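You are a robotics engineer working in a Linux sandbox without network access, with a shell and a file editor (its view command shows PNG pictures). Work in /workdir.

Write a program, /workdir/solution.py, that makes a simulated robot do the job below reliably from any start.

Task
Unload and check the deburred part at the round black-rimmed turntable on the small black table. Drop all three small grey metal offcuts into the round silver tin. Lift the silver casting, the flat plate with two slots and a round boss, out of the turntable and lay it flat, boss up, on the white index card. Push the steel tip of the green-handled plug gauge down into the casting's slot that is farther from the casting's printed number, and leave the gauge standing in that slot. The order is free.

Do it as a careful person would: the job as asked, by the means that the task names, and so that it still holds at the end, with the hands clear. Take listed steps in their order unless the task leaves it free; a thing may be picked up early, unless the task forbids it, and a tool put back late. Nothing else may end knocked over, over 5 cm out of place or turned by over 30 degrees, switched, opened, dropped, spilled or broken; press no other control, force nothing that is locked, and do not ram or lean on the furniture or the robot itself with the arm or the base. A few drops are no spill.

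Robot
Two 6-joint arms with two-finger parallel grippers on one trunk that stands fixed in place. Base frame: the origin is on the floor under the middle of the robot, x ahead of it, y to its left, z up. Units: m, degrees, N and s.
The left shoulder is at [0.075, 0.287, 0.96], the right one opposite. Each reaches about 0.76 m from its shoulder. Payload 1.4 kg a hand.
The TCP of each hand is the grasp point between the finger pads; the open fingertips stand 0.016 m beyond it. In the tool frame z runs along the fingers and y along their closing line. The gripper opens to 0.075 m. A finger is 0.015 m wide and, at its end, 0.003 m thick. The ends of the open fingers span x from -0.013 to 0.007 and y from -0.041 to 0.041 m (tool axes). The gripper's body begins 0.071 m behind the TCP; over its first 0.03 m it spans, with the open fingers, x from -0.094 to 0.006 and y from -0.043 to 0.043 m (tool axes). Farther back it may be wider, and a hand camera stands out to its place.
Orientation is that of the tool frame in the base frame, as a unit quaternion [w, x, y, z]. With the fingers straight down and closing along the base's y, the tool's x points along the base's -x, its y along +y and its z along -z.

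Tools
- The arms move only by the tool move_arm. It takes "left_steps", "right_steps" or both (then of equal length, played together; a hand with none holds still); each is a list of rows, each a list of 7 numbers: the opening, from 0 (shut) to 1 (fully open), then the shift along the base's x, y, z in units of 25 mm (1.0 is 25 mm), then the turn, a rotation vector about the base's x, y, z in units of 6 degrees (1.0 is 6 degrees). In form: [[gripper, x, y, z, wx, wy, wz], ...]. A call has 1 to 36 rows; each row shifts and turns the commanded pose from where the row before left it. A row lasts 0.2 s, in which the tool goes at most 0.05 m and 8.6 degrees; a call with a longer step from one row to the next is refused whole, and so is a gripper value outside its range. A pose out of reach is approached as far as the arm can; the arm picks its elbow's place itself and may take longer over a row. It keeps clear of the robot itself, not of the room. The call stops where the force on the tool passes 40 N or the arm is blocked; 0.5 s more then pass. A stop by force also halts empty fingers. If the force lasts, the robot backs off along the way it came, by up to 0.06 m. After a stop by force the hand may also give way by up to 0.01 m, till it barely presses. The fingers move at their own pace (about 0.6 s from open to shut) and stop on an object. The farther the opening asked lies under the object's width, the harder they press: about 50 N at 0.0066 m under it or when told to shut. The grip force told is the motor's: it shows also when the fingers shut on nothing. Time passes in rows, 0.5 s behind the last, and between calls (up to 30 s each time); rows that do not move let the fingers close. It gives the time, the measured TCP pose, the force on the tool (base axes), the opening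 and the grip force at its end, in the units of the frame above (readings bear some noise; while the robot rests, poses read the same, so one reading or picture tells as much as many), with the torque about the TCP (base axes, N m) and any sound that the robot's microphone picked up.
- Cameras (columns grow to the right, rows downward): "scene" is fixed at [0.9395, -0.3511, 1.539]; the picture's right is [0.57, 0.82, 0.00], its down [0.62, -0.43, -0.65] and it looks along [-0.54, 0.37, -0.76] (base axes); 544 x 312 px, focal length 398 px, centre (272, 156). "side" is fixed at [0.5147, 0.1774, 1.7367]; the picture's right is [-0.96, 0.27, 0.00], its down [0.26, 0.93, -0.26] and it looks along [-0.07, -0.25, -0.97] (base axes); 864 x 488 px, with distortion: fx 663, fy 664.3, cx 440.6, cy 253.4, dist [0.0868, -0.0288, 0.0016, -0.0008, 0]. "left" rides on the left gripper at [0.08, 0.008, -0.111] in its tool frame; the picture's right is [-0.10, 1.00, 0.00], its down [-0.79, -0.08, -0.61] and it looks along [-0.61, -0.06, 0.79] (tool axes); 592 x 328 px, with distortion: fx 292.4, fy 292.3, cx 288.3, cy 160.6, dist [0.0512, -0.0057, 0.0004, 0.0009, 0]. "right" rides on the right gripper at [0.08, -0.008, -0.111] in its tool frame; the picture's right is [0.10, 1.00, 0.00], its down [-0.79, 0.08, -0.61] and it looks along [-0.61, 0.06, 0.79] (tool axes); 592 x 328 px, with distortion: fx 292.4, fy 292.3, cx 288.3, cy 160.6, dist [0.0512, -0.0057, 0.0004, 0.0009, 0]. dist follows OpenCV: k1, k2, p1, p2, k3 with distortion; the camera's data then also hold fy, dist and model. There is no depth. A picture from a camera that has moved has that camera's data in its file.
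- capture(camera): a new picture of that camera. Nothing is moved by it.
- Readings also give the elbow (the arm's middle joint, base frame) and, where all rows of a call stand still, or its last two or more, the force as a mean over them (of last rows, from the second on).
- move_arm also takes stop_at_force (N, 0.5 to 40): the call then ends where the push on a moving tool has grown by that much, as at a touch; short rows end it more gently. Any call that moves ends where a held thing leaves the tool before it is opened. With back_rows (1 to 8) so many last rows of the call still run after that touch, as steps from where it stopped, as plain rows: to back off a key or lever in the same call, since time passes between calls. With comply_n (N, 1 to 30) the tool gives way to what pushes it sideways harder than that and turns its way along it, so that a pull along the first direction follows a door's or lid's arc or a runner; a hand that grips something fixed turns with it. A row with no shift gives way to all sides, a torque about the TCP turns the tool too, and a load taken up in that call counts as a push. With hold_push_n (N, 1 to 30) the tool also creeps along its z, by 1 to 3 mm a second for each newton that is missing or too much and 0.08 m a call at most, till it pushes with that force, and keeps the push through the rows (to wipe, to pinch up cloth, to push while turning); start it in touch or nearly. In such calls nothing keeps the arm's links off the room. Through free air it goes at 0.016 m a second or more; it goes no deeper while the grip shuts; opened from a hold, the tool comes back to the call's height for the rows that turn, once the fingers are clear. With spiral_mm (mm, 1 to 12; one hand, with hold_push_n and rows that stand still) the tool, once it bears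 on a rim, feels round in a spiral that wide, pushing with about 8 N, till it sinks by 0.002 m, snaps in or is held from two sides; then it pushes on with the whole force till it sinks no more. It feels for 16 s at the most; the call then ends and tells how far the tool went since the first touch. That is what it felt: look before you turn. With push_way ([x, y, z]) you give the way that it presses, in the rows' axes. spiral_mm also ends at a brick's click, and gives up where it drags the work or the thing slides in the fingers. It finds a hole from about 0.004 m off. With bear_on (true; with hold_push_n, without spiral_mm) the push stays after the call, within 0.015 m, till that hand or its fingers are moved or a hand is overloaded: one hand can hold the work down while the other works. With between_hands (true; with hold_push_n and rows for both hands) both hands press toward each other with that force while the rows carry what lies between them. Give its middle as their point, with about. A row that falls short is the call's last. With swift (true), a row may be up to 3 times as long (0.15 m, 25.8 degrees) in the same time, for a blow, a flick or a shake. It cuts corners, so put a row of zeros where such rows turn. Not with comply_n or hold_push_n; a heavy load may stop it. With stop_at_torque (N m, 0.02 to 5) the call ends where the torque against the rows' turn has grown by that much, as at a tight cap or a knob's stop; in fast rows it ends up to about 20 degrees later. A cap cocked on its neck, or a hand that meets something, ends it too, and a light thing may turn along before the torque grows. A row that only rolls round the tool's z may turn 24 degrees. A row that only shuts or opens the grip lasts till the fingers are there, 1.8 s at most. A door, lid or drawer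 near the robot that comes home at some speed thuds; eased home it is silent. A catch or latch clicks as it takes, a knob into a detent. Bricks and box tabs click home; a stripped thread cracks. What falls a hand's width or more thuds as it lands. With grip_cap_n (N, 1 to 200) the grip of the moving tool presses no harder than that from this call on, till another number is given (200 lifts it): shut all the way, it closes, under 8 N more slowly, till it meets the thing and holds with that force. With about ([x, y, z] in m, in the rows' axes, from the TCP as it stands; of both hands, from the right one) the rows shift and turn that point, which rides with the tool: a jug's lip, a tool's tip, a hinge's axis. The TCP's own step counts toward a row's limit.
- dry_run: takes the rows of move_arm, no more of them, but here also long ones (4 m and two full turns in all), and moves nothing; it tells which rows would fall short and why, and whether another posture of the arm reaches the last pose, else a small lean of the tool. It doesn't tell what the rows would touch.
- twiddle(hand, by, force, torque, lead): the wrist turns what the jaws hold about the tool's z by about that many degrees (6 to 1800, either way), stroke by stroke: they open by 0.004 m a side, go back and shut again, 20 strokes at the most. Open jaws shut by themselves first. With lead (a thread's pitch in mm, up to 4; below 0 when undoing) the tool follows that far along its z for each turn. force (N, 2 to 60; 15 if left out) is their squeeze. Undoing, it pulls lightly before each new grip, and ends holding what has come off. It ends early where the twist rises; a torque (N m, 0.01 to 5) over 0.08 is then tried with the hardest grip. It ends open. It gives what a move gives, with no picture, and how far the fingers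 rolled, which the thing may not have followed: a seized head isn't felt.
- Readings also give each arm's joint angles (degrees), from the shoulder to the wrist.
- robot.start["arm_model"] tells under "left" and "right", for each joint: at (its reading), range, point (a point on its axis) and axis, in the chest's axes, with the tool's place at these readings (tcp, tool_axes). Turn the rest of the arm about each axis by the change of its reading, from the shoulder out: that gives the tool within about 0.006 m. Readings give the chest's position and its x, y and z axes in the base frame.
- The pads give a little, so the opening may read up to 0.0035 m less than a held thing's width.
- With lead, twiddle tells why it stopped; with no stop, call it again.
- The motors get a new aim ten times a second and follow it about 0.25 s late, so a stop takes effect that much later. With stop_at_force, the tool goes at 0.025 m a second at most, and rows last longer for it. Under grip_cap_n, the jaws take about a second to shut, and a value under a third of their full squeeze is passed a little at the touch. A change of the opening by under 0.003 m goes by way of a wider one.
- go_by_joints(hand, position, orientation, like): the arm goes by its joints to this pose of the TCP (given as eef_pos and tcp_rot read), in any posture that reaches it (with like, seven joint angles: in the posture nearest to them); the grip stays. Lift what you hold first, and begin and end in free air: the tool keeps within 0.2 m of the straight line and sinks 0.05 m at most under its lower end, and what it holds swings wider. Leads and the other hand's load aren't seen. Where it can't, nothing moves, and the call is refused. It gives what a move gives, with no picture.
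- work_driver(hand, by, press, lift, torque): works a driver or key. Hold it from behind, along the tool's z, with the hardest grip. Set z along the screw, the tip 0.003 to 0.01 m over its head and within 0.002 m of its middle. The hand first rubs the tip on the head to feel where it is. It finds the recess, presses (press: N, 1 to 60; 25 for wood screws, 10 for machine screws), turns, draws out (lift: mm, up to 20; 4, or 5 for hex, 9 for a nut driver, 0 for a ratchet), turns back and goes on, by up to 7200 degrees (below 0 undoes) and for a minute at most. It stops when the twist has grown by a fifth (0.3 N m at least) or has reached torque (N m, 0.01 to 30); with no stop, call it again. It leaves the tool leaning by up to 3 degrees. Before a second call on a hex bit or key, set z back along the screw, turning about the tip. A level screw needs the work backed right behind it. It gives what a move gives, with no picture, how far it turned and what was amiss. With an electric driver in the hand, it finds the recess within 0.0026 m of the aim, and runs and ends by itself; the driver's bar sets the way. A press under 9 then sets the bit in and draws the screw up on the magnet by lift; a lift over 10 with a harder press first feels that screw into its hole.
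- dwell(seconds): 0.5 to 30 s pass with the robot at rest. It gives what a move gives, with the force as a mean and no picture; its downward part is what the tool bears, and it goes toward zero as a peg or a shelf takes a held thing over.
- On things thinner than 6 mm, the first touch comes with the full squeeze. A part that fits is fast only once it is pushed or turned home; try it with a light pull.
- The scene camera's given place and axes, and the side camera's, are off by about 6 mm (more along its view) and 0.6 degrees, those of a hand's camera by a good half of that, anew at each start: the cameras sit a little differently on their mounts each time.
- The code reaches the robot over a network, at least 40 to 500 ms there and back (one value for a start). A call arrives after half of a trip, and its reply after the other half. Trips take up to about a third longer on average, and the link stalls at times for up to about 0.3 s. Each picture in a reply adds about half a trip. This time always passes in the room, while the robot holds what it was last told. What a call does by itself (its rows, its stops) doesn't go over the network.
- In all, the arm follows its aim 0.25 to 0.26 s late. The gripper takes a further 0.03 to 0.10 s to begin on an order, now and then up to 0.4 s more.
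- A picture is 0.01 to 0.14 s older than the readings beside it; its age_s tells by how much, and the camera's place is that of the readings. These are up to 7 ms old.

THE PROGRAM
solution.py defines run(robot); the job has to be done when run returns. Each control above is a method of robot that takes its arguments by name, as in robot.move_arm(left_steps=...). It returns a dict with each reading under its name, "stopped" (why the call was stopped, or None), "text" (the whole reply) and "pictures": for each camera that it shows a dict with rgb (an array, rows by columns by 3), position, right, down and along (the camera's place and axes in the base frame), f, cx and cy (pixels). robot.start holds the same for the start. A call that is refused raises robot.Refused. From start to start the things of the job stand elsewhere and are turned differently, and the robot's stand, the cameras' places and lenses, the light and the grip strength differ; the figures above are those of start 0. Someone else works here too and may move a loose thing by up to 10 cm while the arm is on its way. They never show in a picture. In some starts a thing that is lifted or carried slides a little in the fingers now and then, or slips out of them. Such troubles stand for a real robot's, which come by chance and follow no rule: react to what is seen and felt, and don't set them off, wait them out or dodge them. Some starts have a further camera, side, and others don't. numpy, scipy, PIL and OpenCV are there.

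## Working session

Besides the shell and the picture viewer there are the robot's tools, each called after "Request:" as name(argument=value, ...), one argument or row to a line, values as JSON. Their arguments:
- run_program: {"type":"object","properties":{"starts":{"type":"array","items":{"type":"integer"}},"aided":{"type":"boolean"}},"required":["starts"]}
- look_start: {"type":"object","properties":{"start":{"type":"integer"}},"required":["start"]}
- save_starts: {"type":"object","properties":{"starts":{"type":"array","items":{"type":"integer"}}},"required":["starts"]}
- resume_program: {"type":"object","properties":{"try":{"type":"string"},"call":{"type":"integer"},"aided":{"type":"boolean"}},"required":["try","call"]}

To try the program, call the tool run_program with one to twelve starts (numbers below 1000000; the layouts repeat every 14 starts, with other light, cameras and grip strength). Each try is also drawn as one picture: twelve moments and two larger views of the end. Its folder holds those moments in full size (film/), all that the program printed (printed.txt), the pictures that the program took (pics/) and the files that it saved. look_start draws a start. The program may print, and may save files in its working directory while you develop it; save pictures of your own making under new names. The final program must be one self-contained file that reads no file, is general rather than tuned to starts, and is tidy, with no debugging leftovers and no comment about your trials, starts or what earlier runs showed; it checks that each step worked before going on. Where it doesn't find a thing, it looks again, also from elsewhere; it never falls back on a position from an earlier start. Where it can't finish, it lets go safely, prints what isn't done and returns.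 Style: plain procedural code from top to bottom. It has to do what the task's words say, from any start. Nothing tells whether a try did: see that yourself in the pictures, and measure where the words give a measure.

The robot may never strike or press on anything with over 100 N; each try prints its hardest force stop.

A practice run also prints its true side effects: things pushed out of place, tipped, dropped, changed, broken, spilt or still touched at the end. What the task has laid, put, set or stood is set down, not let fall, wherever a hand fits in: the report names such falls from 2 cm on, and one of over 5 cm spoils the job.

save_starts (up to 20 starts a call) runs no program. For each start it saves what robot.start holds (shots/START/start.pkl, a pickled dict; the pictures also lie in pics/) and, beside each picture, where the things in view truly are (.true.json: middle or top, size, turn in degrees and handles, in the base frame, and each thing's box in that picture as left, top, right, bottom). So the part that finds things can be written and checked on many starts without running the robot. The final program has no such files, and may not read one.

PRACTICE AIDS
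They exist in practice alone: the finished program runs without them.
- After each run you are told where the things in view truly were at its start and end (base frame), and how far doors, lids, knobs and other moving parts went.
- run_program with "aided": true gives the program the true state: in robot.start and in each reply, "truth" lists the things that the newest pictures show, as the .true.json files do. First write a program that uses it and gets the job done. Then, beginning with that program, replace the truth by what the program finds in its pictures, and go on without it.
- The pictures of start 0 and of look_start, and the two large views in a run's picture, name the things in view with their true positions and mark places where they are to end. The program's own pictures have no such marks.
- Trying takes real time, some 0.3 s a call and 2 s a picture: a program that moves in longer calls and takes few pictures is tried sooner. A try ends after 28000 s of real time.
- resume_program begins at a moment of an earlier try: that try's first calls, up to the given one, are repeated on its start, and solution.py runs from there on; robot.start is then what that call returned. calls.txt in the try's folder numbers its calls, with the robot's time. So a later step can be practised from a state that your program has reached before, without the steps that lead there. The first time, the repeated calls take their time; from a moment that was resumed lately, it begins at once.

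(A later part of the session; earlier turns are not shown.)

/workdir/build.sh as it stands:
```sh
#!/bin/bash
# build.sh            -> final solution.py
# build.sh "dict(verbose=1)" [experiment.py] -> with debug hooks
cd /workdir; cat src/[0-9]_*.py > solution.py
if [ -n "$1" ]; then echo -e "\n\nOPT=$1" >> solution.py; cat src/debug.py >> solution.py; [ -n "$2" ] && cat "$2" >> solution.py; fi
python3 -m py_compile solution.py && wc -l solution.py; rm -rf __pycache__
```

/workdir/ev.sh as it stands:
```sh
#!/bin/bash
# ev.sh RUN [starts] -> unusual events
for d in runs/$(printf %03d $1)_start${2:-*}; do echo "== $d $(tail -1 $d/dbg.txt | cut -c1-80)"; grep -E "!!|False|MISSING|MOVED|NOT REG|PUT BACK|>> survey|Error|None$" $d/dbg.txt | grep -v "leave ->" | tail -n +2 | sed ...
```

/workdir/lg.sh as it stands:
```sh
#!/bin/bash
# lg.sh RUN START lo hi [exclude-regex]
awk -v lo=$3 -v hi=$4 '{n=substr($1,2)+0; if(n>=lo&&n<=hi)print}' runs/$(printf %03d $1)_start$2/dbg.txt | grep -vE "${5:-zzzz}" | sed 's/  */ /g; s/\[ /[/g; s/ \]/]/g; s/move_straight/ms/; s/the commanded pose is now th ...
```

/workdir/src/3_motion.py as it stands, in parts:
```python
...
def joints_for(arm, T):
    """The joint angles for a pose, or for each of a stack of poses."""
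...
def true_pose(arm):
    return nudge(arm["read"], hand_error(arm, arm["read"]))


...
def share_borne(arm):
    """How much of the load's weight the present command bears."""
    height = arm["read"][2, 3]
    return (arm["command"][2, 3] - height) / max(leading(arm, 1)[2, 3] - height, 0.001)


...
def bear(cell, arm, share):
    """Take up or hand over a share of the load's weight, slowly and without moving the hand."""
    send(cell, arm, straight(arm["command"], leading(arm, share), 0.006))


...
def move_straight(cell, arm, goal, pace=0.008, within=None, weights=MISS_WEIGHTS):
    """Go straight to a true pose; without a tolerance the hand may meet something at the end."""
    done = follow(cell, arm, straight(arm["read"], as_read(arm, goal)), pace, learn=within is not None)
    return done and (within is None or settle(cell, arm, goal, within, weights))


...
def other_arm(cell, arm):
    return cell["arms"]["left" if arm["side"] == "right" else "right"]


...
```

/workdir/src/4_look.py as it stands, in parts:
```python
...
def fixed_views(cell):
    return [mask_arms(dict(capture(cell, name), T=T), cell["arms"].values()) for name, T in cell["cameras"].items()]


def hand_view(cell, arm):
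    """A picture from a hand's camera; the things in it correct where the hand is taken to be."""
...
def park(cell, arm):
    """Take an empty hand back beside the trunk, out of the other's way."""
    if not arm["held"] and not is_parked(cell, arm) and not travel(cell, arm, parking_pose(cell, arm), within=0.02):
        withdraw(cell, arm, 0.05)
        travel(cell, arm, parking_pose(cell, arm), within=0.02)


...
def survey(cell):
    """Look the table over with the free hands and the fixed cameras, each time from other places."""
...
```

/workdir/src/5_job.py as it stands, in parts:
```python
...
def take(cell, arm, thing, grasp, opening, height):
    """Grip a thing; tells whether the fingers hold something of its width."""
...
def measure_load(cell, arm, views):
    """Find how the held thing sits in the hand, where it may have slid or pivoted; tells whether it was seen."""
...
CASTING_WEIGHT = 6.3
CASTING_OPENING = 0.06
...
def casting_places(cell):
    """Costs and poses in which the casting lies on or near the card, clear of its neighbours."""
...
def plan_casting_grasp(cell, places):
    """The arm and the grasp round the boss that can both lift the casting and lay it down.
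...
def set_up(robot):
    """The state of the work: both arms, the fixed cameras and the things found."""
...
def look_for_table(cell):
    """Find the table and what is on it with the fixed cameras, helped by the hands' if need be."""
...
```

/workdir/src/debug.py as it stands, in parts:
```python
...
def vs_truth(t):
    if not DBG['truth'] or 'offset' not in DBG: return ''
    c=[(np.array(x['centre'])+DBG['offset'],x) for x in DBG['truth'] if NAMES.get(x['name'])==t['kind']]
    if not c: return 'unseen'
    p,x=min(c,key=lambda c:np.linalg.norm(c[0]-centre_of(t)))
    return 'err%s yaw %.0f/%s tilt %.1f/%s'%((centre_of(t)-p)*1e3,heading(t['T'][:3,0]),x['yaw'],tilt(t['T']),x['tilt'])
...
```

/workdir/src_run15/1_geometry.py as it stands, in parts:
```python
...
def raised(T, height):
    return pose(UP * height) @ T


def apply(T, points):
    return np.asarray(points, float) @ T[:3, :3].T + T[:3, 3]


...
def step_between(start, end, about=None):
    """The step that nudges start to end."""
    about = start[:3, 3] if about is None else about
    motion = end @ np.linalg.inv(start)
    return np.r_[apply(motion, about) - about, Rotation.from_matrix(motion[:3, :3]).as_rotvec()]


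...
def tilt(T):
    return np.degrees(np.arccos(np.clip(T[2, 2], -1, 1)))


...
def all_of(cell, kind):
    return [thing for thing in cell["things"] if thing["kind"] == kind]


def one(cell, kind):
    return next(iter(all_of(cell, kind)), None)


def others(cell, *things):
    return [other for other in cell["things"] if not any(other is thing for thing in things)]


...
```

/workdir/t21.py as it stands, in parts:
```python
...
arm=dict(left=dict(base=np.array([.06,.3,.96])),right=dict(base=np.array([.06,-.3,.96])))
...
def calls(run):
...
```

Request:
run_program(
  starts=[4,6,7,10,11,12,0,2],
  aided=true,
)

```text
start 4: the program ran to its end; ended at 521 s after 245 calls; force stops 0; side effects: none; picture: runs/017_start4/film.png
truly, at the start (base frame, m): sprue offcut middle [0.46, -0.194, 0.744], turned -73.0 degrees; offcut tin middle [0.463, -0.018, 0.765], turned -135.0 degrees; sprue offcut middle [0.475, -0.133, 0.744], turned 76.0 degrees; sprue offcut middle [0.484, 0.12, 0.744], turned 103.0 degrees; finished casting middle [0.619, 0.065, 0.819], turned -135.0 degrees; index card middle [0.54, -0.134, 0.741], turned -85.0 degrees; plug gauge middle [0.488, -0.251, 0.747], turned -85.0 degrees; deburred slot top [0.623, 0.098, 0.797], turned -135.0 degrees; black turntable middle [0.62, 0.066, 0.763], turned to -0.0 degrees (shut 0.0, open 360.0)
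truly, at the end (base frame, m): sprue offcut middle [0.481, -0.002, 0.748], turned 46.0 degrees; offcut tin middle [0.463, -0.018, 0.765], turned -135.0 degrees; sprue offcut middle [0.459, -0.031, 0.753], turned 79.0 degrees; sprue offcut middle [0.466, -0.018, 0.748], turned 136.0 degrees; finished casting middle [0.543, -0.131, 0.765], turned -75.0 degrees; index card middle [0.541, -0.133, 0.741], turned -85.0 degrees; plug gauge middle [0.517, -0.113, 0.785], turned 115.0 degrees; deburred slot top [0.517, -0.112, 0.742], turned -75.0 degrees; black turntable middle [0.62, 0.066, 0.763], turned to 0.0 degrees (shut 0.0, open 360.0)
truly, parts that move: black turntable turns from 0 (shut) to 360 (open) degrees: -0 at the start, -0 to -0 on the way, 0 at the end
Done: the offcuts are in the tin, the casting is on the card, the gauge stands in its slot.

start 6: the program ran to its end; ended at 517 s after 290 calls; force stops 0; side effects: none; picture: runs/017_start6/film.png
truly, at the start (base frame, m): sprue offcut middle [0.544, -0.191, 0.744], turned -135.0 degrees; offcut tin middle [0.534, -0.018, 0.765], turned -135.0 degrees; sprue offcut middle [0.541, -0.148, 0.744], turned 29.0 degrees; sprue offcut middle [0.542, 0.105, 0.744], turned 92.0 degrees; finished casting middle [0.69, 0.065, 0.819], turned -135.0 degrees; index card middle [0.61, -0.134, 0.741], turned -85.0 degrees; plug gauge middle [0.559, -0.251, 0.747], turned -85.0 degrees; deburred slot top [0.694, 0.098, 0.797], turned -135.0 degrees
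truly, at the end (base frame, m): sprue offcut middle [0.532, 0.004, 0.753], turned -95.0 degrees; offcut tin middle [0.534, -0.018, 0.765], turned -135.0 degrees; sprue offcut middle [0.557, -0.018, 0.751], turned 9.0 degrees; sprue offcut middle [0.534, -0.016, 0.748], turned 127.0 degrees; finished casting middle [0.6, -0.128, 0.765], turned -136.0 degrees; index card middle [0.61, -0.133, 0.741], turned -85.0 degrees; plug gauge middle [0.603, -0.097, 0.785], turned 172.0 degrees; deburred slot top [0.604, -0.097, 0.742], turned -136.0 degrees
truly, parts that move: black turntable turns from 0 (shut) to 360 (open) degrees: -0 at the start, -0 to -0 on the way, 0 at the end; console emergency stop button slides from 0 (shut) to 6 (open) mm: 0 at the start, 0 to 0 on the way, 0 at the end
Done: the offcuts are in the tin, the casting is on the card, the gauge stands in its slot.

start 7: the program ran to its end; ended at 459 s after 237 calls; force stops 0; side effects: none; picture: runs/017_start7/film.png
truly, at the start (base frame, m): sprue offcut middle [0.53, -0.113, 0.744], turned 150.0 degrees; offcut tin middle [0.534, 0.053, 0.765], turned -135.0 degrees; sprue offcut middle [0.544, -0.054, 0.744], turned -15.0 degrees; sprue offcut middle [0.589, 0.2, 0.744], turned -77.0 degrees; finished casting middle [0.69, 0.136, 0.819], turned -135.0 degrees; index card middle [0.61, -0.063, 0.741], turned -85.0 degrees; plug gauge middle [0.559, -0.18, 0.747], turned -85.0 degrees; deburred slot top [0.694, 0.168, 0.797], turned -135.0 degrees
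truly, at the end (base frame, m): sprue offcut middle [0.535, 0.067, 0.755], turned -135.0 degrees; offcut tin middle [0.534, 0.053, 0.765], turned -135.0 degrees; sprue offcut middle [0.55, 0.06, 0.751], turned -71.0 degrees; sprue offcut middle [0.532, 0.051, 0.748], turned 163.0 degrees; finished casting middle [0.614, -0.061, 0.765], turned -108.0 degrees; index card middle [0.611, -0.063, 0.741], turned -84.0 degrees; plug gauge middle [0.602, -0.033, 0.785], turned 114.0 degrees; deburred slot top [0.602, -0.031, 0.742], turned -108.0 degrees
truly, parts that move: black turntable turns from 0 (shut) to 360 (open) degrees: -0 at the start, -0 to -0 on the way, 0 at the end
Done: the offcuts are in the tin, the casting is on the card, the gauge stands in its slot.

start 10: the program ran to its end; ended at 739 s after 343 calls; force stops 0; side effects: none; picture: runs/017_start10/film.png
truly, at the start (base frame, m): sprue offcut middle [0.491, -0.082, 0.744], turned 38.0 degrees; offcut tin middle [0.499, 0.088, 0.765], turned -135.0 degrees; sprue offcut middle [0.519, -0.011, 0.744], turned 43.0 degrees; sprue offcut middle [0.466, 0.224, 0.744], turned 157.0 degrees; finished casting middle [0.654, 0.171, 0.819], turned -135.0 degrees; index card middle [0.575, -0.028, 0.741], turned -85.0 degrees; plug gauge middle [0.523, -0.145, 0.747], turned -85.0 degrees; deburred slot top [0.659, 0.204, 0.797], turned -135.0 degrees; black turntable middle [0.656, 0.172, 0.763], turned to -0.0 degrees (shut 0.0, open 360.0)
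truly, at the end (base frame, m): sprue offcut middle [0.501, 0.082, 0.748], turned -11.0 degrees; offcut tin middle [0.499, 0.088, 0.765], turned -135.0 degrees; sprue offcut middle [0.519, 0.107, 0.748], turned 12.0 degrees; sprue offcut middle [0.483, 0.088, 0.752], turned 170.0 degrees; finished casting middle [0.576, -0.027, 0.765], turned -110.0 degrees; index card middle [0.575, -0.028, 0.741], turned -85.0 degrees; plug gauge middle [0.565, 0.0, 0.785], turned 119.0 degrees; deburred slot top [0.566, 0.004, 0.742], turned -110.0 degrees
truly, parts that move: black turntable turns from 0 (shut) to 360 (open) degrees: -0 at the start, -0 to -0 on the way, 0 at the end
Done: the offcuts are in the tin, the casting is on the card, the gauge stands in its slot.

start 11: the program ran to its end; ended at 825 s after 384 calls; force stops 0; side effects: none; picture: runs/017_start11/film.png
truly, at the start (base frame, m): sprue offcut middle [0.509, -0.227, 0.744], turned -135.0 degrees; offcut tin middle [0.499, -0.053, 0.765], turned -135.0 degrees; sprue offcut middle [0.637, -0.214, 0.744], turned -41.0 degrees; sprue offcut middle [0.523, 0.051, 0.744], turned 134.0 degrees; finished casting middle [0.654, 0.03, 0.819], turned -135.0 degrees; index card middle [0.59, -0.16, 0.741], turned -126.0 degrees; plug gauge middle [0.523, -0.286, 0.747], turned -85.0 degrees; deburred slot top [0.659, 0.062, 0.797], turned -135.0 degrees
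truly, at the end (base frame, m): sprue offcut middle [0.526, -0.046, 0.754], turned 6.0 degrees; offcut tin middle [0.499, -0.053, 0.765], turned -135.0 degrees; sprue offcut middle [0.48, -0.062, 0.748], turned -23.0 degrees; sprue offcut middle [0.499, -0.053, 0.748], turned 136.0 degrees; finished casting middle [0.583, -0.187, 0.765], turned -90.0 degrees; index card middle [0.58, -0.185, 0.741], turned -125.0 degrees; plug gauge middle [0.564, -0.162, 0.785], turned 110.0 degrees; deburred slot top [0.564, -0.162, 0.742], turned -90.0 degrees
truly, parts that move: black turntable turns from 0 (shut) to 360 (open) degrees: -0 at the start, -0 to -0 on the way, 0 at the end
Done: the offcuts are in the tin, the casting is on the card, the gauge stands in its slot.

start 12: the program ran to its end; ended at 470 s after 251 calls; force stops 0; side effects: none; picture: runs/017_start12/film.png
truly, at the start (base frame, m): sprue offcut middle [0.473, -0.191, 0.744], turned -135.0 degrees; offcut tin middle [0.463, -0.018, 0.765], turned -135.0 degrees; sprue offcut middle [0.458, -0.142, 0.744], turned -37.0 degrees; sprue offcut middle [0.496, 0.121, 0.744], turned 68.0 degrees; finished casting middle [0.619, 0.065, 0.819], turned -135.0 degrees; index card middle [0.561, -0.123, 0.741], turned 109.0 degrees; plug gauge middle [0.488, -0.251, 0.747], turned -85.0 degrees; deburred slot top [0.623, 0.098, 0.797], turned -135.0 degrees; black turntable middle [0.62, 0.066, 0.763], turned to -0.0 degrees (shut 0.0, open 360.0)
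truly, at the end (base frame, m): sprue offcut middle [0.443, -0.021, 0.752], turned 179.0 degrees; offcut tin middle [0.463, -0.018, 0.765], turned -135.0 degrees; sprue offcut middle [0.459, -0.038, 0.752], turned 80.0 degrees; sprue offcut middle [0.464, -0.02, 0.748], turned -38.0 degrees; finished casting middle [0.548, -0.123, 0.765], turned -101.0 degrees; index card middle [0.562, -0.121, 0.741], turned 108.0 degrees; plug gauge middle [0.535, -0.088, 0.785], turned 115.0 degrees; deburred slot top [0.533, -0.095, 0.742], turned -101.0 degrees; black turntable middle [0.62, 0.066, 0.763], turned to 0.0 degrees (shut 0.0, open 360.0)
truly, parts that move: black turntable turns from 0 (shut) to 360 (open) degrees: -0 at the start, -0 to -0 on the way, 0 at the end
Done: the offcuts are in the tin, the casting is on the card, the gauge stands in its slot.

start 0: the program ran to its end; ended at 688 s after 336 calls; force stops 0; side effects: none; picture: runs/017_start0/film.png
truly, at the start (base frame, m): sprue offcut middle [0.509, -0.227, 0.744], turned -135.0 degrees; offcut tin middle [0.499, -0.053, 0.765], turned -135.0 degrees; sprue offcut middle [0.512, -0.181, 0.744], turned -115.0 degrees; sprue offcut middle [0.507, 0.11, 0.744], turned 6.0 degrees; finished casting middle [0.654, 0.03, 0.819], turned -135.0 degrees; index card middle [0.575, -0.169, 0.741], turned -85.0 degrees; plug gauge middle [0.523, -0.286, 0.747], turned -85.0 degrees; deburred slot top [0.659, 0.062, 0.797], turned -135.0 degrees
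truly, at the end (base frame, m): sprue offcut middle [0.454, -0.027, 0.751], turned -170.0 degrees; offcut tin middle [0.474, -0.027, 0.765], turned -126.0 degrees; sprue offcut middle [0.481, -0.033, 0.756], turned -134.0 degrees; sprue offcut middle [0.476, -0.027, 0.748], turned -59.0 degrees; finished casting middle [0.575, -0.166, 0.765], turned -81.0 degrees; index card middle [0.575, -0.169, 0.741], turned -85.0 degrees; plug gauge middle [0.55, -0.139, 0.785], turned 110.0 degrees; deburred slot top [0.551, -0.144, 0.742], turned -81.0 degrees
truly, parts that move: black turntable turns from 0 (shut) to 360 (open) degrees: -0 at the start, -0 to -0 on the way, 0 at the end
Done: the offcuts are in the tin, the casting is on the card, the gauge stands in its slot.

start 2: the program ran to its end; ended at 577 s after 278 calls; force stops 0; side effects: none; picture: runs/017_start2/film.png
truly, at the start (base frame, m): sprue offcut middle [0.473, -0.191, 0.744], turned -135.0 degrees; offcut tin middle [0.463, -0.018, 0.765], turned -135.0 degrees; sprue offcut middle [0.461, -0.156, 0.744], turned -147.0 degrees; sprue offcut middle [0.465, 0.092, 0.744], turned 174.0 degrees; finished casting middle [0.619, 0.065, 0.819], turned -135.0 degrees; index card middle [0.54, -0.134, 0.741], turned -85.0 degrees; plug gauge middle [0.488, -0.251, 0.747], turned -85.0 degrees; deburred slot top [0.623, 0.098, 0.797], turned -135.0 degrees; black turntable middle [0.62, 0.066, 0.763], turned to -0.0 degrees (shut 0.0, open 360.0)
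truly, at the end (base frame, m): sprue offcut middle [0.518, -0.025, 0.752], turned -166.0 degrees; offcut tin middle [0.493, -0.024, 0.765], turned -133.0 degrees; sprue offcut middle [0.476, -0.014, 0.75], turned -143.0 degrees; sprue offcut middle [0.497, -0.023, 0.748], turned 140.0 degrees; finished casting middle [0.543, -0.139, 0.765], turned -90.0 degrees; index card middle [0.54, -0.133, 0.741], turned -85.0 degrees; plug gauge middle [0.523, -0.113, 0.785], turned 114.0 degrees; deburred slot top [0.523, -0.114, 0.742], turned -90.0 degrees; black turntable middle [0.62, 0.066, 0.763], turned to 0.0 degrees (shut 0.0, open 360.0)
truly, parts that move: black turntable turns from 0 (shut) to 360 (open) degrees: -0 at the start, -0 to -0 on the way, 0 at the end
Done: the offcuts are in the tin, the casting is on the card, the gauge stands in its slot.
```

```bash
cd /workdir && cp -r src src_run17; N=16 W=140 ./ev.sh 17
```

```text
== runs/017_start0 [336]  clock 687s real 1898s cpu 230s
[74] !! stopped in row 12 (left hand): the arm was blocked; the commanded pose is now the measured one
[76] !! stopped in row 11 (left hand): the held thing left the tool; the commanded pose is now the measured one
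[77] move_straight left False n 4 to [613. -5. 858.] miss [ 28.7 -14.3 76.1] [ -5.7 -11.5 0.4] F [-0.6 -0.3 0.1] w 0.1
[77] >> survey
[105] !! stopped in row 10 (left hand): the arm was blocked; the commanded pose is now the measured one
[106] move_straight left False n 3 to [609. -2. 859.] miss [-13.1 8.7 -26.1] [1.9 5.2 0.7] F [ 0.1 1.1 -1.3] w 40.1
[108] !! stopped in row 10 (left hand): the arm was blocked; the commanded pose is now the measured one
[109] move_straight left False n 3 to [609. -2. 859.] miss [-12.6 7.6 -27.4] [1.8 4.2 0.2] F [-1. 0. 0.2] w 40.0
[111] !! stopped in row 10 (left hand): the arm was blocked; the commanded pose is now the measured one
[112] move_straight left False n 3 to [609. -2. 859.] miss [-15.8 9.4 -28.1] [2.2 4.8 0.4] F [-1.1 0.7 0.6] w 39.9
[117] !! stopped in row 20 (left hand): the arm was blocked; the commanded pose is now the measured one
[118] travel left False n 3 to [ 537. -209. 850.] miss [ 16.5 78.9 -43.5] [14.5 2.9 8.8] F [-7. 7.4 -1.2] w 39.9
[119] !! stopped in row 11 (left hand): the arm was blocked; the commanded pose is now the measured one
[120] travel left False n 2 to [ 537. -209. 850.] miss [ 17.2 81.4 -45.4] [14.6 2.6 9.1] F [-1.9 0.3 -0.7] w 39.9
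[122] !! stopped in row 11 (left hand): the arm was blocked; the commanded pose is now the measured one
[123] travel left False n 2 to [ 537. -209. 850.] miss [ 17.4 81.9 -46.2] [14.9 2.4 9.3] F [ 0.8 -0.9 0.2] w 39.9
== runs/017_start10 [343]  clock 739s real 2160s cpu 335s
[21] take offcut False w 33.9 err[-1.3 -5.6 -0. ] yaw 164/154.0 tilt 0.0/0 F [ 0.1 0.2 -1.4]
[59] >> survey
[74] plan_offcut_grasp 8.1s None
[74] >> survey
[84] plan_offcut_grasp 14.5s None
[84] >> survey
[111] take offcut False w 34.1 err[ 0.7 -1.1 -0. ] yaw 157/156.0 tilt 0.0/0 F [-0.5 1. -2. ]
[111] >> survey
[122] plan_offcut_grasp 2.4s None
[122] >> survey
[280] >> survey
[303] take offcut False w 34.0 err[-0.7 -5.3 -0. ] yaw 158/141.0 tilt 0.0/0 F [ 0.2 0.5 -2.5]
[303] >> survey
[323] MISSING offcut 0.13/57 err[-1.4 24.2 0. ] yaw 48/141.0 tilt 0.0/0
[323] MOVED
[323] approach -> False
== runs/017_start11 [384]  clock 824s real 2591s cpu 361s
[80] !! stopped in row 10 (left hand): the held thing left the tool; the commanded pose is now the measured one
[81] move_straight left False n 3 to [614. 2. 857.] miss [25.5 -9.8 79. ] [ -4.4 -11.8 -0.6] F [ 0.4 -0.4 -0.3] w 0.1
[81] >> survey
[110] !! stopped in row 6 (left hand): the arm was blocked; the commanded pose is now the measured one
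[111] move_straight left False n 4 to [609. 7. 860.] miss [-15.8 7. -26.5] [1.9 6.4 0.5] F [-0.9 0.6 -0.9] w 39.8
[113] !! stopped in row 10 (left hand): the arm was blocked; the commanded pose is now the measured one
[114] move_straight left False n 3 to [609. 7. 860.] miss [-13.6 7.1 -27.4] [2.1 4.9 0.2] F [ 0. 0.4 -0.5] w 39.6
[121] !! stopped in row 12 (left hand): the held thing left the tool; the commanded pose is now the measured one
[122] travel left False n 2 to [ 549. -203. 852.] miss [21.7 -3.9 63.7] [-6.9 -8. -0.6] F [ 1.7 -2.4 -0.9] w 0.2
[122] >> survey
[133] MISSING casting 0.04/551 err[ 57.2 156.7 59.3] yaw -134/-123.0 tilt 6.0/19
[133] MISSING card -0.09/124 err[10.5 25.5 -0.8] yaw 54/-125.0 tilt 0.2/0
[214] MOVED
[214] approach -> False
[214] take gauge False w 35.6 err[ 1.7 -7. -4.3] yaw -107/0.0 tilt 93.0/90 F [ 0.1 -0.3 1.9]
== runs/017_start12 [251]  clock 470s real 1407s cpu 195s
[33] MISSING offcut 0.02/49 err[-14.4 49.4 -0. ] yaw -33/-135.0 tilt 0.0/0
[34] approach -> False
[34] take offcut False w 34.4 err[-14.4 49.4 -0. ] yaw -33/-135.0 tilt 0.0/0 F [ 0.4 0.4 -2.5]
[50] >> survey
[102] !! stopped in row 10 (left hand): the arm was blocked; the commanded pose is now the measured one
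[103] move_straight left False n 3 to [584. 31. 857.] miss [-11.5 5.4 -26.9] [1.4 4.7 0.6] F [ 0.1 0.3 -0.7] w 39.9
[123] !! stopped in row 5 (left hand): the arm was blocked; the commanded pose is now the measured one
[124] move_straight left False n 2 to [ 541. -170. 780.] miss [-8.7 3.2 -8.4] [ 0.9 2.5 -1.1] F [-0.4 -0.1 -0.2] w 39.8
== runs/017_start2 [278]  clock 576s real 1634s cpu 228s
[10] MISSING tin 0.26/674 err[-31.2 7. -0.1] yaw -1/-133.0 tilt 0.0/0
[104] travel right False n 0 to [ 502. -177. 818.] miss [-231. -240.5 164. ] [ 8.6 44.9 30.3] F [ 0.3 -0.8 -1.9] w 75.3
[104] travel right False n 0 to [ 502. -177. 818.] miss [-231. -240.5 164. ] [ 8.6 44.9 30.3] F [ 0.3 -0.8 -1.9] w 75.3
== runs/017_start4 [245]  clock 520s real 1578s cpu 186s
[75] !! stopped in row 10 (left hand): the arm was blocked; the commanded pose is now the measured one
[76] move_straight left False n 3 to [576. 28. 858.] miss [-15.8 7.3 -26.4] [1.7 5.2 0.6] F [-0.1 -0.6 -1.1] w 40.0
== runs/017_start6 [290]  clock 516s real 1630s cpu 208s
[89] !! stopped in row 10 (left hand): the arm was blocked; the commanded pose is now the measured one
[90] move_straight left False n 3 to [655. 23. 858.] miss [-10.7 5.5 -26.6] [1.4 4.8 0.9] F [ 0.3 -0.6 -1.3] w 39.9
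[92] !! stopped in row 9 (left hand): the arm was blocked; the commanded pose is now the measured one
[93] move_straight left False n 3 to [655. 23. 858.] miss [ -9.3 5.9 -27.3] [0.8 3.3 0.7] F [ 0.5 -0.1 -1.1] w 39.9
[96] !! stopped in row 9 (left hand): the arm was blocked; the commanded pose is now the measured one
[97] move_straight left False n 4 to [655. 23. 858.] miss [-19.1 9.6 -27.2] [2.4 6.2 1. ] F [ 0.2 0.2 -1.8] w 40.2
[109] !! stopped in row 6 (left hand): the arm was blocked; the commanded pose is now the measured one
[110] move_straight left False n 4 to [ 568. -169. 790.] miss [ -9.9 7.2 -16.8] [2.3 3.3 0. ] F [-0.5 0.5 0. ] w 40.2
[119] !! stopped in row 4 (left hand): the arm was blocked; the commanded pose is now the measured one
[120] move_straight left False n 6 to [ 568. -169. 780.] miss [-2.3 0.7 -6.4] [-0.2 0.3 -0. ] F [-0.3 -0.2 0.3] w 40.0
[165] MOVED
[165] approach -> False
[165] take gauge False w 35.5 err[1. 3.5 1.4] yaw -115/-30.0 tilt 107.4/90 F [-0.3 0.6 2.2]
[169] MOVED
[169] approach -> False
[169] take gauge False w 35.5 err[-1.3 1.4 -2.3] yaw -114/-30.0 tilt 103.8/90 F [-5.6 1.1 0.4]
== runs/017_start7 [237]  clock 458s real 1370s cpu 165s
```

View /workdir/runs/017_start11/film.png

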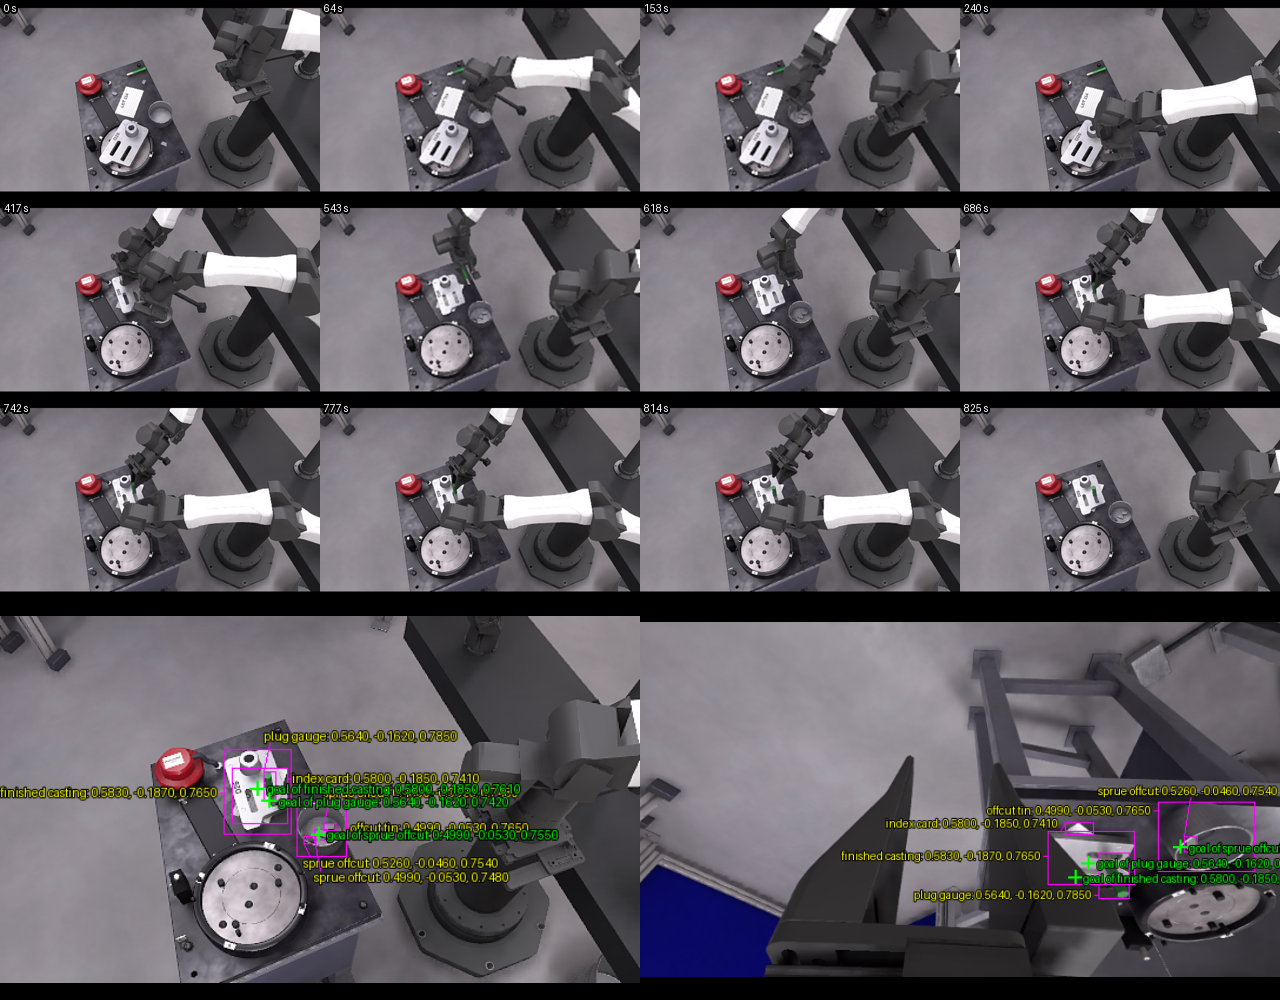

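```bash
cd /workdir && W=170 ./lg.sh 17 0 100 135 'view|ink|confirm (tin|card)|  \. |plan_watch' ; python3 - <<'E'
from t21 import *
for run in ('17:0','17:6','17:11','17:4','17:12','17:7','17:10','17:2'):
    X=list(calls(run)); n=0
    for x in X:
        A=arm[x['side']]; w=x['r'][x['side']+'_gripper_width']
        if not(.035<w<.045 and x['r'][x['side']+'_gripper_force']>5): continue
        n+=1
        if n in(2,3):
            l0=step_between(x['a'],x['Ts'][0]); l1=step_between(x['b'],x['Ts'][-1]); dc=step_between(x['Ts'][0],x['Ts'][-1]); dm=step_between(x['a'],x['b']); last=step_between(x['Ts'][-2],x['Ts'][-1])
            f=lambda s:'%3.0f/%4.1f'%(np.linalg.norm(s[:3])*1e3,np.degrees(np.linalg.norm(s[3:])))
            print(run,' %3d'%x['c'],'STOP' if x['r']['stopped'] else '    ','rows %2d'%(len(x['Ts'])-1),'lag0',f(l0),'lag1',f(l1),'cmd',f(dc),'moved',f(dm),'last',f(last),'q',joints_for(A,x['a']).round())
E
```

```text
[100] ms left True n 1 to [603. 5. 847.] miss [1.2 -0.4 2.3] [0.1 -0.4 0.1] F [-1.7 1.4 2.5] w 59.9
[101] confirm casting 0.89/383 err[-1.1 -1.6 -0.4] yaw -135/-135.0 tilt 3.8/3
[102] ms left True n 1 to [611. -3. 827.] miss [-0.4 -0.1 -0.2] [-0.3 -0.2 0.1] F [-4.2 2.6 1.5] w 59.9
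[102] approach -> True
[103] take casting True w 40.0 err[-1.1 -0.6 -0.4] yaw -135/-135.0 tilt 3.8/3 F [-5.4 3.4 1.7]
[105] !! stopped in row 10 (left hand): the arm was blocked; 
[106] ms left False n 3 to [609. -2. 859.] miss [-13.1 8.7 -26.1] [1.9 5.2 0.7] F [0.1 1.1 -1.3] w 40.1
[108] !! stopped in row 10 (left hand): the arm was blocked; 
[109] ms left False n 3 to [609. -2. 859.] miss [-12.6 7.6 -27.4] [1.8 4.2 0.2] F [-1. 0. 0.2] w 40.0
[111] !! stopped in row 10 (left hand): the arm was blocked; 
[112] ms left False n 3 to [609. -2. 859.] miss [-15.8 9.4 -28.1] [2.2 4.8 0.4] F [-1.1 0.7 0.6] w 39.9
[115] measure_load True sup ['0.81/457', '0.76/112', '0.79/123'] err[-0.9 -0.8 -0.1] yaw -134/-134.0 tilt 0.1/0 grip [-1.2 -0.8 1.4] [0.2 -4.7 -1.9] w 39.9
[115] >> set_down_casting
[115] plan_casting_place 0.2s [0.557, ['[537. -209. 775.] az -36 lean 56 side 2']]
[117] !! stopped in row 20 (left hand): the arm was blocked; 
[118] travel left False n 3 to [537. -209. 850.] miss [16.5 78.9 -43.5] [14.5 2.9 8.8] F [-7. 7.4 -1.2] w 39.9
[119] !! stopped in row 11 (left hand): the arm was blocked; 
[120] travel left False n 2 to [537. -209. 850.] miss [17.2 81.4 -45.4] [14.6 2.6 9.1] F [-1.9 0.3 -0.7] w 39.9
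[121] travel right True n 1 to [270. -420. 980.] miss [1.4 -5.1 3.5] [-0.8 0.3 0.1] F [1.8 -0.1 0.1] w 75.1
[122] !! stopped in row 11 (left hand): the arm was blocked; 
[123] travel left False n 2 to [537. -209. 850.] miss [17.4 81.9 -46.2] [14.9 2.4 9.3] F [0.8 -0.9 0.2] w 39.9
[124] !! stopped in row 11 (left hand): the arm was blocked; 
[125] travel left False n 2 to [537. -209. 850.] miss [17.5 80.8 -46.] [14.4 2. 9.2] F [-0.4 -0.3 0.4] w 39.9
[125] PUT BACK
[127] !! stopped in row 20 (left hand): the arm was blocked; 
[128] travel left False n 3 to [611. -3. 858.] miss [-62.2 -54.4 -14.8] [-6.3 8.6 -15.] F [0.8 -1.9 -1.1] w 39.9
[130] !! stopped in row 10 (left hand): the arm was blocked; 
[131] travel left False n 3 to [611. -3. 858.] miss [-65.4 -59.4 -16.6] [-5.8 9.4 -13.3] F [0.3 -2.4 -0.7] w 39.9
[133] !! stopped in row 10 (left hand): the arm was blocked; 
[134] travel left False n 3 to [611. -3. 858.] miss [-65.3 -59.3 -16.7] [-5.7 10. -12.6] F [0.5 -1.8 -1.2] w 39.8
17:0   74 STOP rows 12 lag0   8/ 0.9 lag1  61/10.2 cmd  69/11.0 moved   1/ 0.2 last   6/ 0.9 q [-27.  52.  70.  -4.  15.  12.]
17:0  103      rows  1 lag0   7/ 0.4 lag1   7/ 0.3 cmd   0/ 0.0 moved   0/ 0.2 last   0/ 0.0 q [-27.  51.  72.  -7.  14.  11.]
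17:6   88      rows 12 lag0   8/ 0.9 lag1  59/10.1 cmd  70/11.0 moved   3/ 0.3 last   6/ 0.9 q [-22.  57.  59.   3.  18.  18.]
17:6   89 STOP rows 10 lag0  59/10.1 lag1 110/18.1 cmd  53/ 2.9 moved  13/ 5.2 last   9/ 0.6 q [-22.  57.  59.   4.  17.  18.]
17:11   79      rows 12 lag0   6/ 0.6 lag1  57/ 9.7 cmd  66/10.6 moved   3/ 0.4 last   6/ 0.9 q [-25.  55.  73. -16.  18.  10.]
17:11  107      rows  1 lag0   6/ 0.3 lag1   6/ 0.2 cmd   0/ 0.0 moved   0/ 0.2 last   0/ 0.0 q [-24.  54.  76. -18.  21.  11.]
17:4   74      rows 10 lag0   5/ 0.2 lag1  50/ 8.5 cmd  55/ 8.8 moved   3/ 0.3 last   5/ 0.9 q [-26.  45.  75.   7.  11.  13.]
17:4   75 STOP rows 10 lag0  50/ 8.5 lag1 101/16.7 cmd  51/ 2.5 moved  19/ 5.8 last  10/ 0.9 q [-26.  45.  75.   8.  11.  13.]
17:12  101      rows 11 lag0   3/ 0.4 lag1  56/ 9.7 cmd  61/10.0 moved   3/ 0.5 last   6/ 0.9 q [-24.  44.  86. -12.  18.  14.]
17:12  102 STOP rows 10 lag0  56/ 9.7 lag1 106/17.9 cmd  52/ 2.7 moved  14/ 5.5 last   8/ 0.7 q [-24.  44.  86. -12.  18.  14.]
17:7   76      rows 10 lag0   5/ 0.2 lag1  54/ 9.0 cmd  59/ 9.2 moved   2/ 0.4 last   6/ 0.9 q [-13.  59.  53.  20.  24.  23.]
17:7   77      rows 10 lag0  54/ 9.0 lag1  78/12.5 cmd  51/ 2.6 moved  28/ 1.2 last  13/ 1.4 q [-13.  59.  53.  19.  25.  23.]
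17:10  149      rows  9 lag0   4/ 0.3 lag1  45/ 7.7 cmd  49/ 8.2 moved   2/ 0.3 last   5/ 0.9 q [-12.  50.  63.  26.  22.  24.]
17:10  150      rows 10 lag0  45/ 7.7 lag1  67/10.9 cmd  50/ 2.4 moved  27/ 0.8 last  13/ 1.3 q [-12.  50.  62.  26.  22.  25.]
17:2   74      rows 10 lag0   6/ 0.8 lag1  49/ 8.5 cmd  58/ 9.6 moved   3/ 0.3 last   6/ 1.0 q [-26.  46.  73.  10.  12.  14.]
17:2   75      rows 10 lag0  49/ 8.5 lag1  74/11.7 cmd  50/ 2.3 moved  25/ 1.0 last   7/ 0.5 q [-26.  46.  73.  10.  12.  14.]
```

```bash
cd /workdir && cat > ex/a.py <<'E'
def experiment(robot):
    cell=set_up(robot); look_for_table(cell); survey(cell)
    casting=one(cell,'casting'); cell['things']=others(cell,*all_of(cell,'offcut'))
    arm,grasp=plan_casting_grasp(cell,casting_places(cell)); park(cell,other_arm(cell,arm))
    assert take(cell,arm,casting,grasp,CASTING_OPENING,.04)
    arm.update(load=CASTING_WEIGHT, load_point=apply(arm["grip"], (0.006, 0, 0.01))); T0=true_pose(arm)
    def rep(t,ok):
        s=step_between(arm['read'],arm['command']); print(t,ok,'rise %.0f'%((true_pose(arm)-T0)[2,3]*1e3),'pitch',np.degrees(step_between(T0,true_pose(arm))[3:]),'lag %.0f/%.1f'%(np.linalg.norm(s[:3])*1e3,np.degrees(np.linalg.norm(s[3:]))),'F',arm['force'],'share %.2f'%share_borne(arm))
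    bear(cell,arm,.7); rep('bear',1)
    ok=move_straight(cell,arm,raised(T0,.06),.005); rep('lift',ok)
    if not ok: return
    for k in range(4):
        for h in (.055,.06):
            ok=move_straight(cell,arm,raised(T0,h),.005); rep('small %.3f'%h,ok)
            if not ok: return
    measure_load(cell,arm,[hand_view(cell,arm),*fixed_views(cell)]); print('tilt',tilt(casting['T']),vs_truth(casting))
    for h in (.04,.03,.024,.018,.012,.008,.004,0,-.004):
        ok=move_straight(cell,arm,raised(T0,h),.005); rep('down %.3f'%h,ok)
        if not ok: return
E
./build.sh "dict(verbose=1,noside=0)" ex/a.py
```

```text
2070 solution.py
```

Request:
run_program(
  starts=[0,6],
  aided=true,
)

```text
start 0: the program ran to its end; ended at 74 s after 28 calls; force stops 0; side effects: casting done is still touched; picture: runs/018_start0/film.png
truly, at the start (base frame, m): sprue offcut middle [0.509, -0.227, 0.744], turned -135.0 degrees; offcut tin middle [0.499, -0.053, 0.765], turned -135.0 degrees; sprue offcut middle [0.512, -0.181, 0.744], turned -115.0 degrees; sprue offcut middle [0.507, 0.11, 0.744], turned 6.0 degrees; finished casting middle [0.654, 0.03, 0.819], turned -135.0 degrees; index card middle [0.575, -0.169, 0.741], turned -85.0 degrees; plug gauge middle [0.523, -0.286, 0.747], turned -85.0 degrees; deburred slot top [0.659, 0.062, 0.797], turned -135.0 degrees
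truly, at the end (base frame, m): sprue offcut middle [0.509, -0.227, 0.744], turned -135.0 degrees; offcut tin middle [0.499, -0.053, 0.765], turned -135.0 degrees; sprue offcut middle [0.512, -0.181, 0.744], turned -115.0 degrees; sprue offcut middle [0.507, 0.11, 0.744], turned 6.0 degrees; finished casting middle [0.626, 0.042, 0.825], turned -135.0 degrees; index card middle [0.575, -0.169, 0.741], turned -85.0 degrees; plug gauge middle [0.523, -0.286, 0.747], turned -85.0 degrees; deburred slot top [0.628, 0.075, 0.804], turned -135.0 degrees; black turntable middle [0.656, 0.03, 0.763], turned to -0.0 degrees (shut 0.0, open 360.0)
truly, parts that move: black turntable turns from 0 (shut) to 360 (open) degrees: -0 at the start, -0 to -0 on the way, -0 at the end
bear 1 rise 3 pitch [-0.  -0.3  0. ] lag 51/8.5 F [-3.9  1.7 -4.6] share 0.64
lift False rise 12 pitch [3.6 8.7 0.5] lag 58/9.5 F [-0.5 -0.2 -4.2] share 0.84

start 6: the program ran to its end; ended at 71 s after 29 calls; force stops 0; side effects: casting done is still touched; picture: runs/018_start6/film.png
truly, at the start (base frame, m): sprue offcut middle [0.544, -0.191, 0.744], turned -135.0 degrees; offcut tin middle [0.534, -0.018, 0.765], turned -135.0 degrees; sprue offcut middle [0.541, -0.148, 0.744], turned 29.0 degrees; sprue offcut middle [0.542, 0.105, 0.744], turned 92.0 degrees; finished casting middle [0.69, 0.065, 0.819], turned -135.0 degrees; index card middle [0.61, -0.134, 0.741], turned -85.0 degrees; plug gauge middle [0.559, -0.251, 0.747], turned -85.0 degrees; deburred slot top [0.694, 0.098, 0.797], turned -135.0 degrees
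truly, at the end (base frame, m): sprue offcut middle [0.544, -0.191, 0.744], turned -135.0 degrees; offcut tin middle [0.534, -0.018, 0.765], turned -135.0 degrees; sprue offcut middle [0.541, -0.148, 0.744], turned 29.0 degrees; sprue offcut middle [0.542, 0.105, 0.744], turned 92.0 degrees; finished casting middle [0.664, 0.075, 0.825], turned -135.0 degrees; index card middle [0.61, -0.134, 0.741], turned -85.0 degrees; plug gauge middle [0.559, -0.251, 0.747], turned -85.0 degrees; deburred slot top [0.666, 0.108, 0.803], turned -135.0 degrees; black turntable middle [0.691, 0.066, 0.763], turned to -0.0 degrees (shut 0.0, open 360.0)
truly, parts that move: black turntable turns from 0 (shut) to 360 (open) degrees: -0 at the start, -0 to -0 on the way, -0 at the end
bear 1 rise 3 pitch [-0.  -0.3  0. ] lag 53/8.6 F [-2.6  0.9 -4. ] share 0.65
lift False rise 12 pitch [2.8 8.7 0.8] lag 59/9.7 F [ 1.9  0.5 -2.5] share 0.84
```

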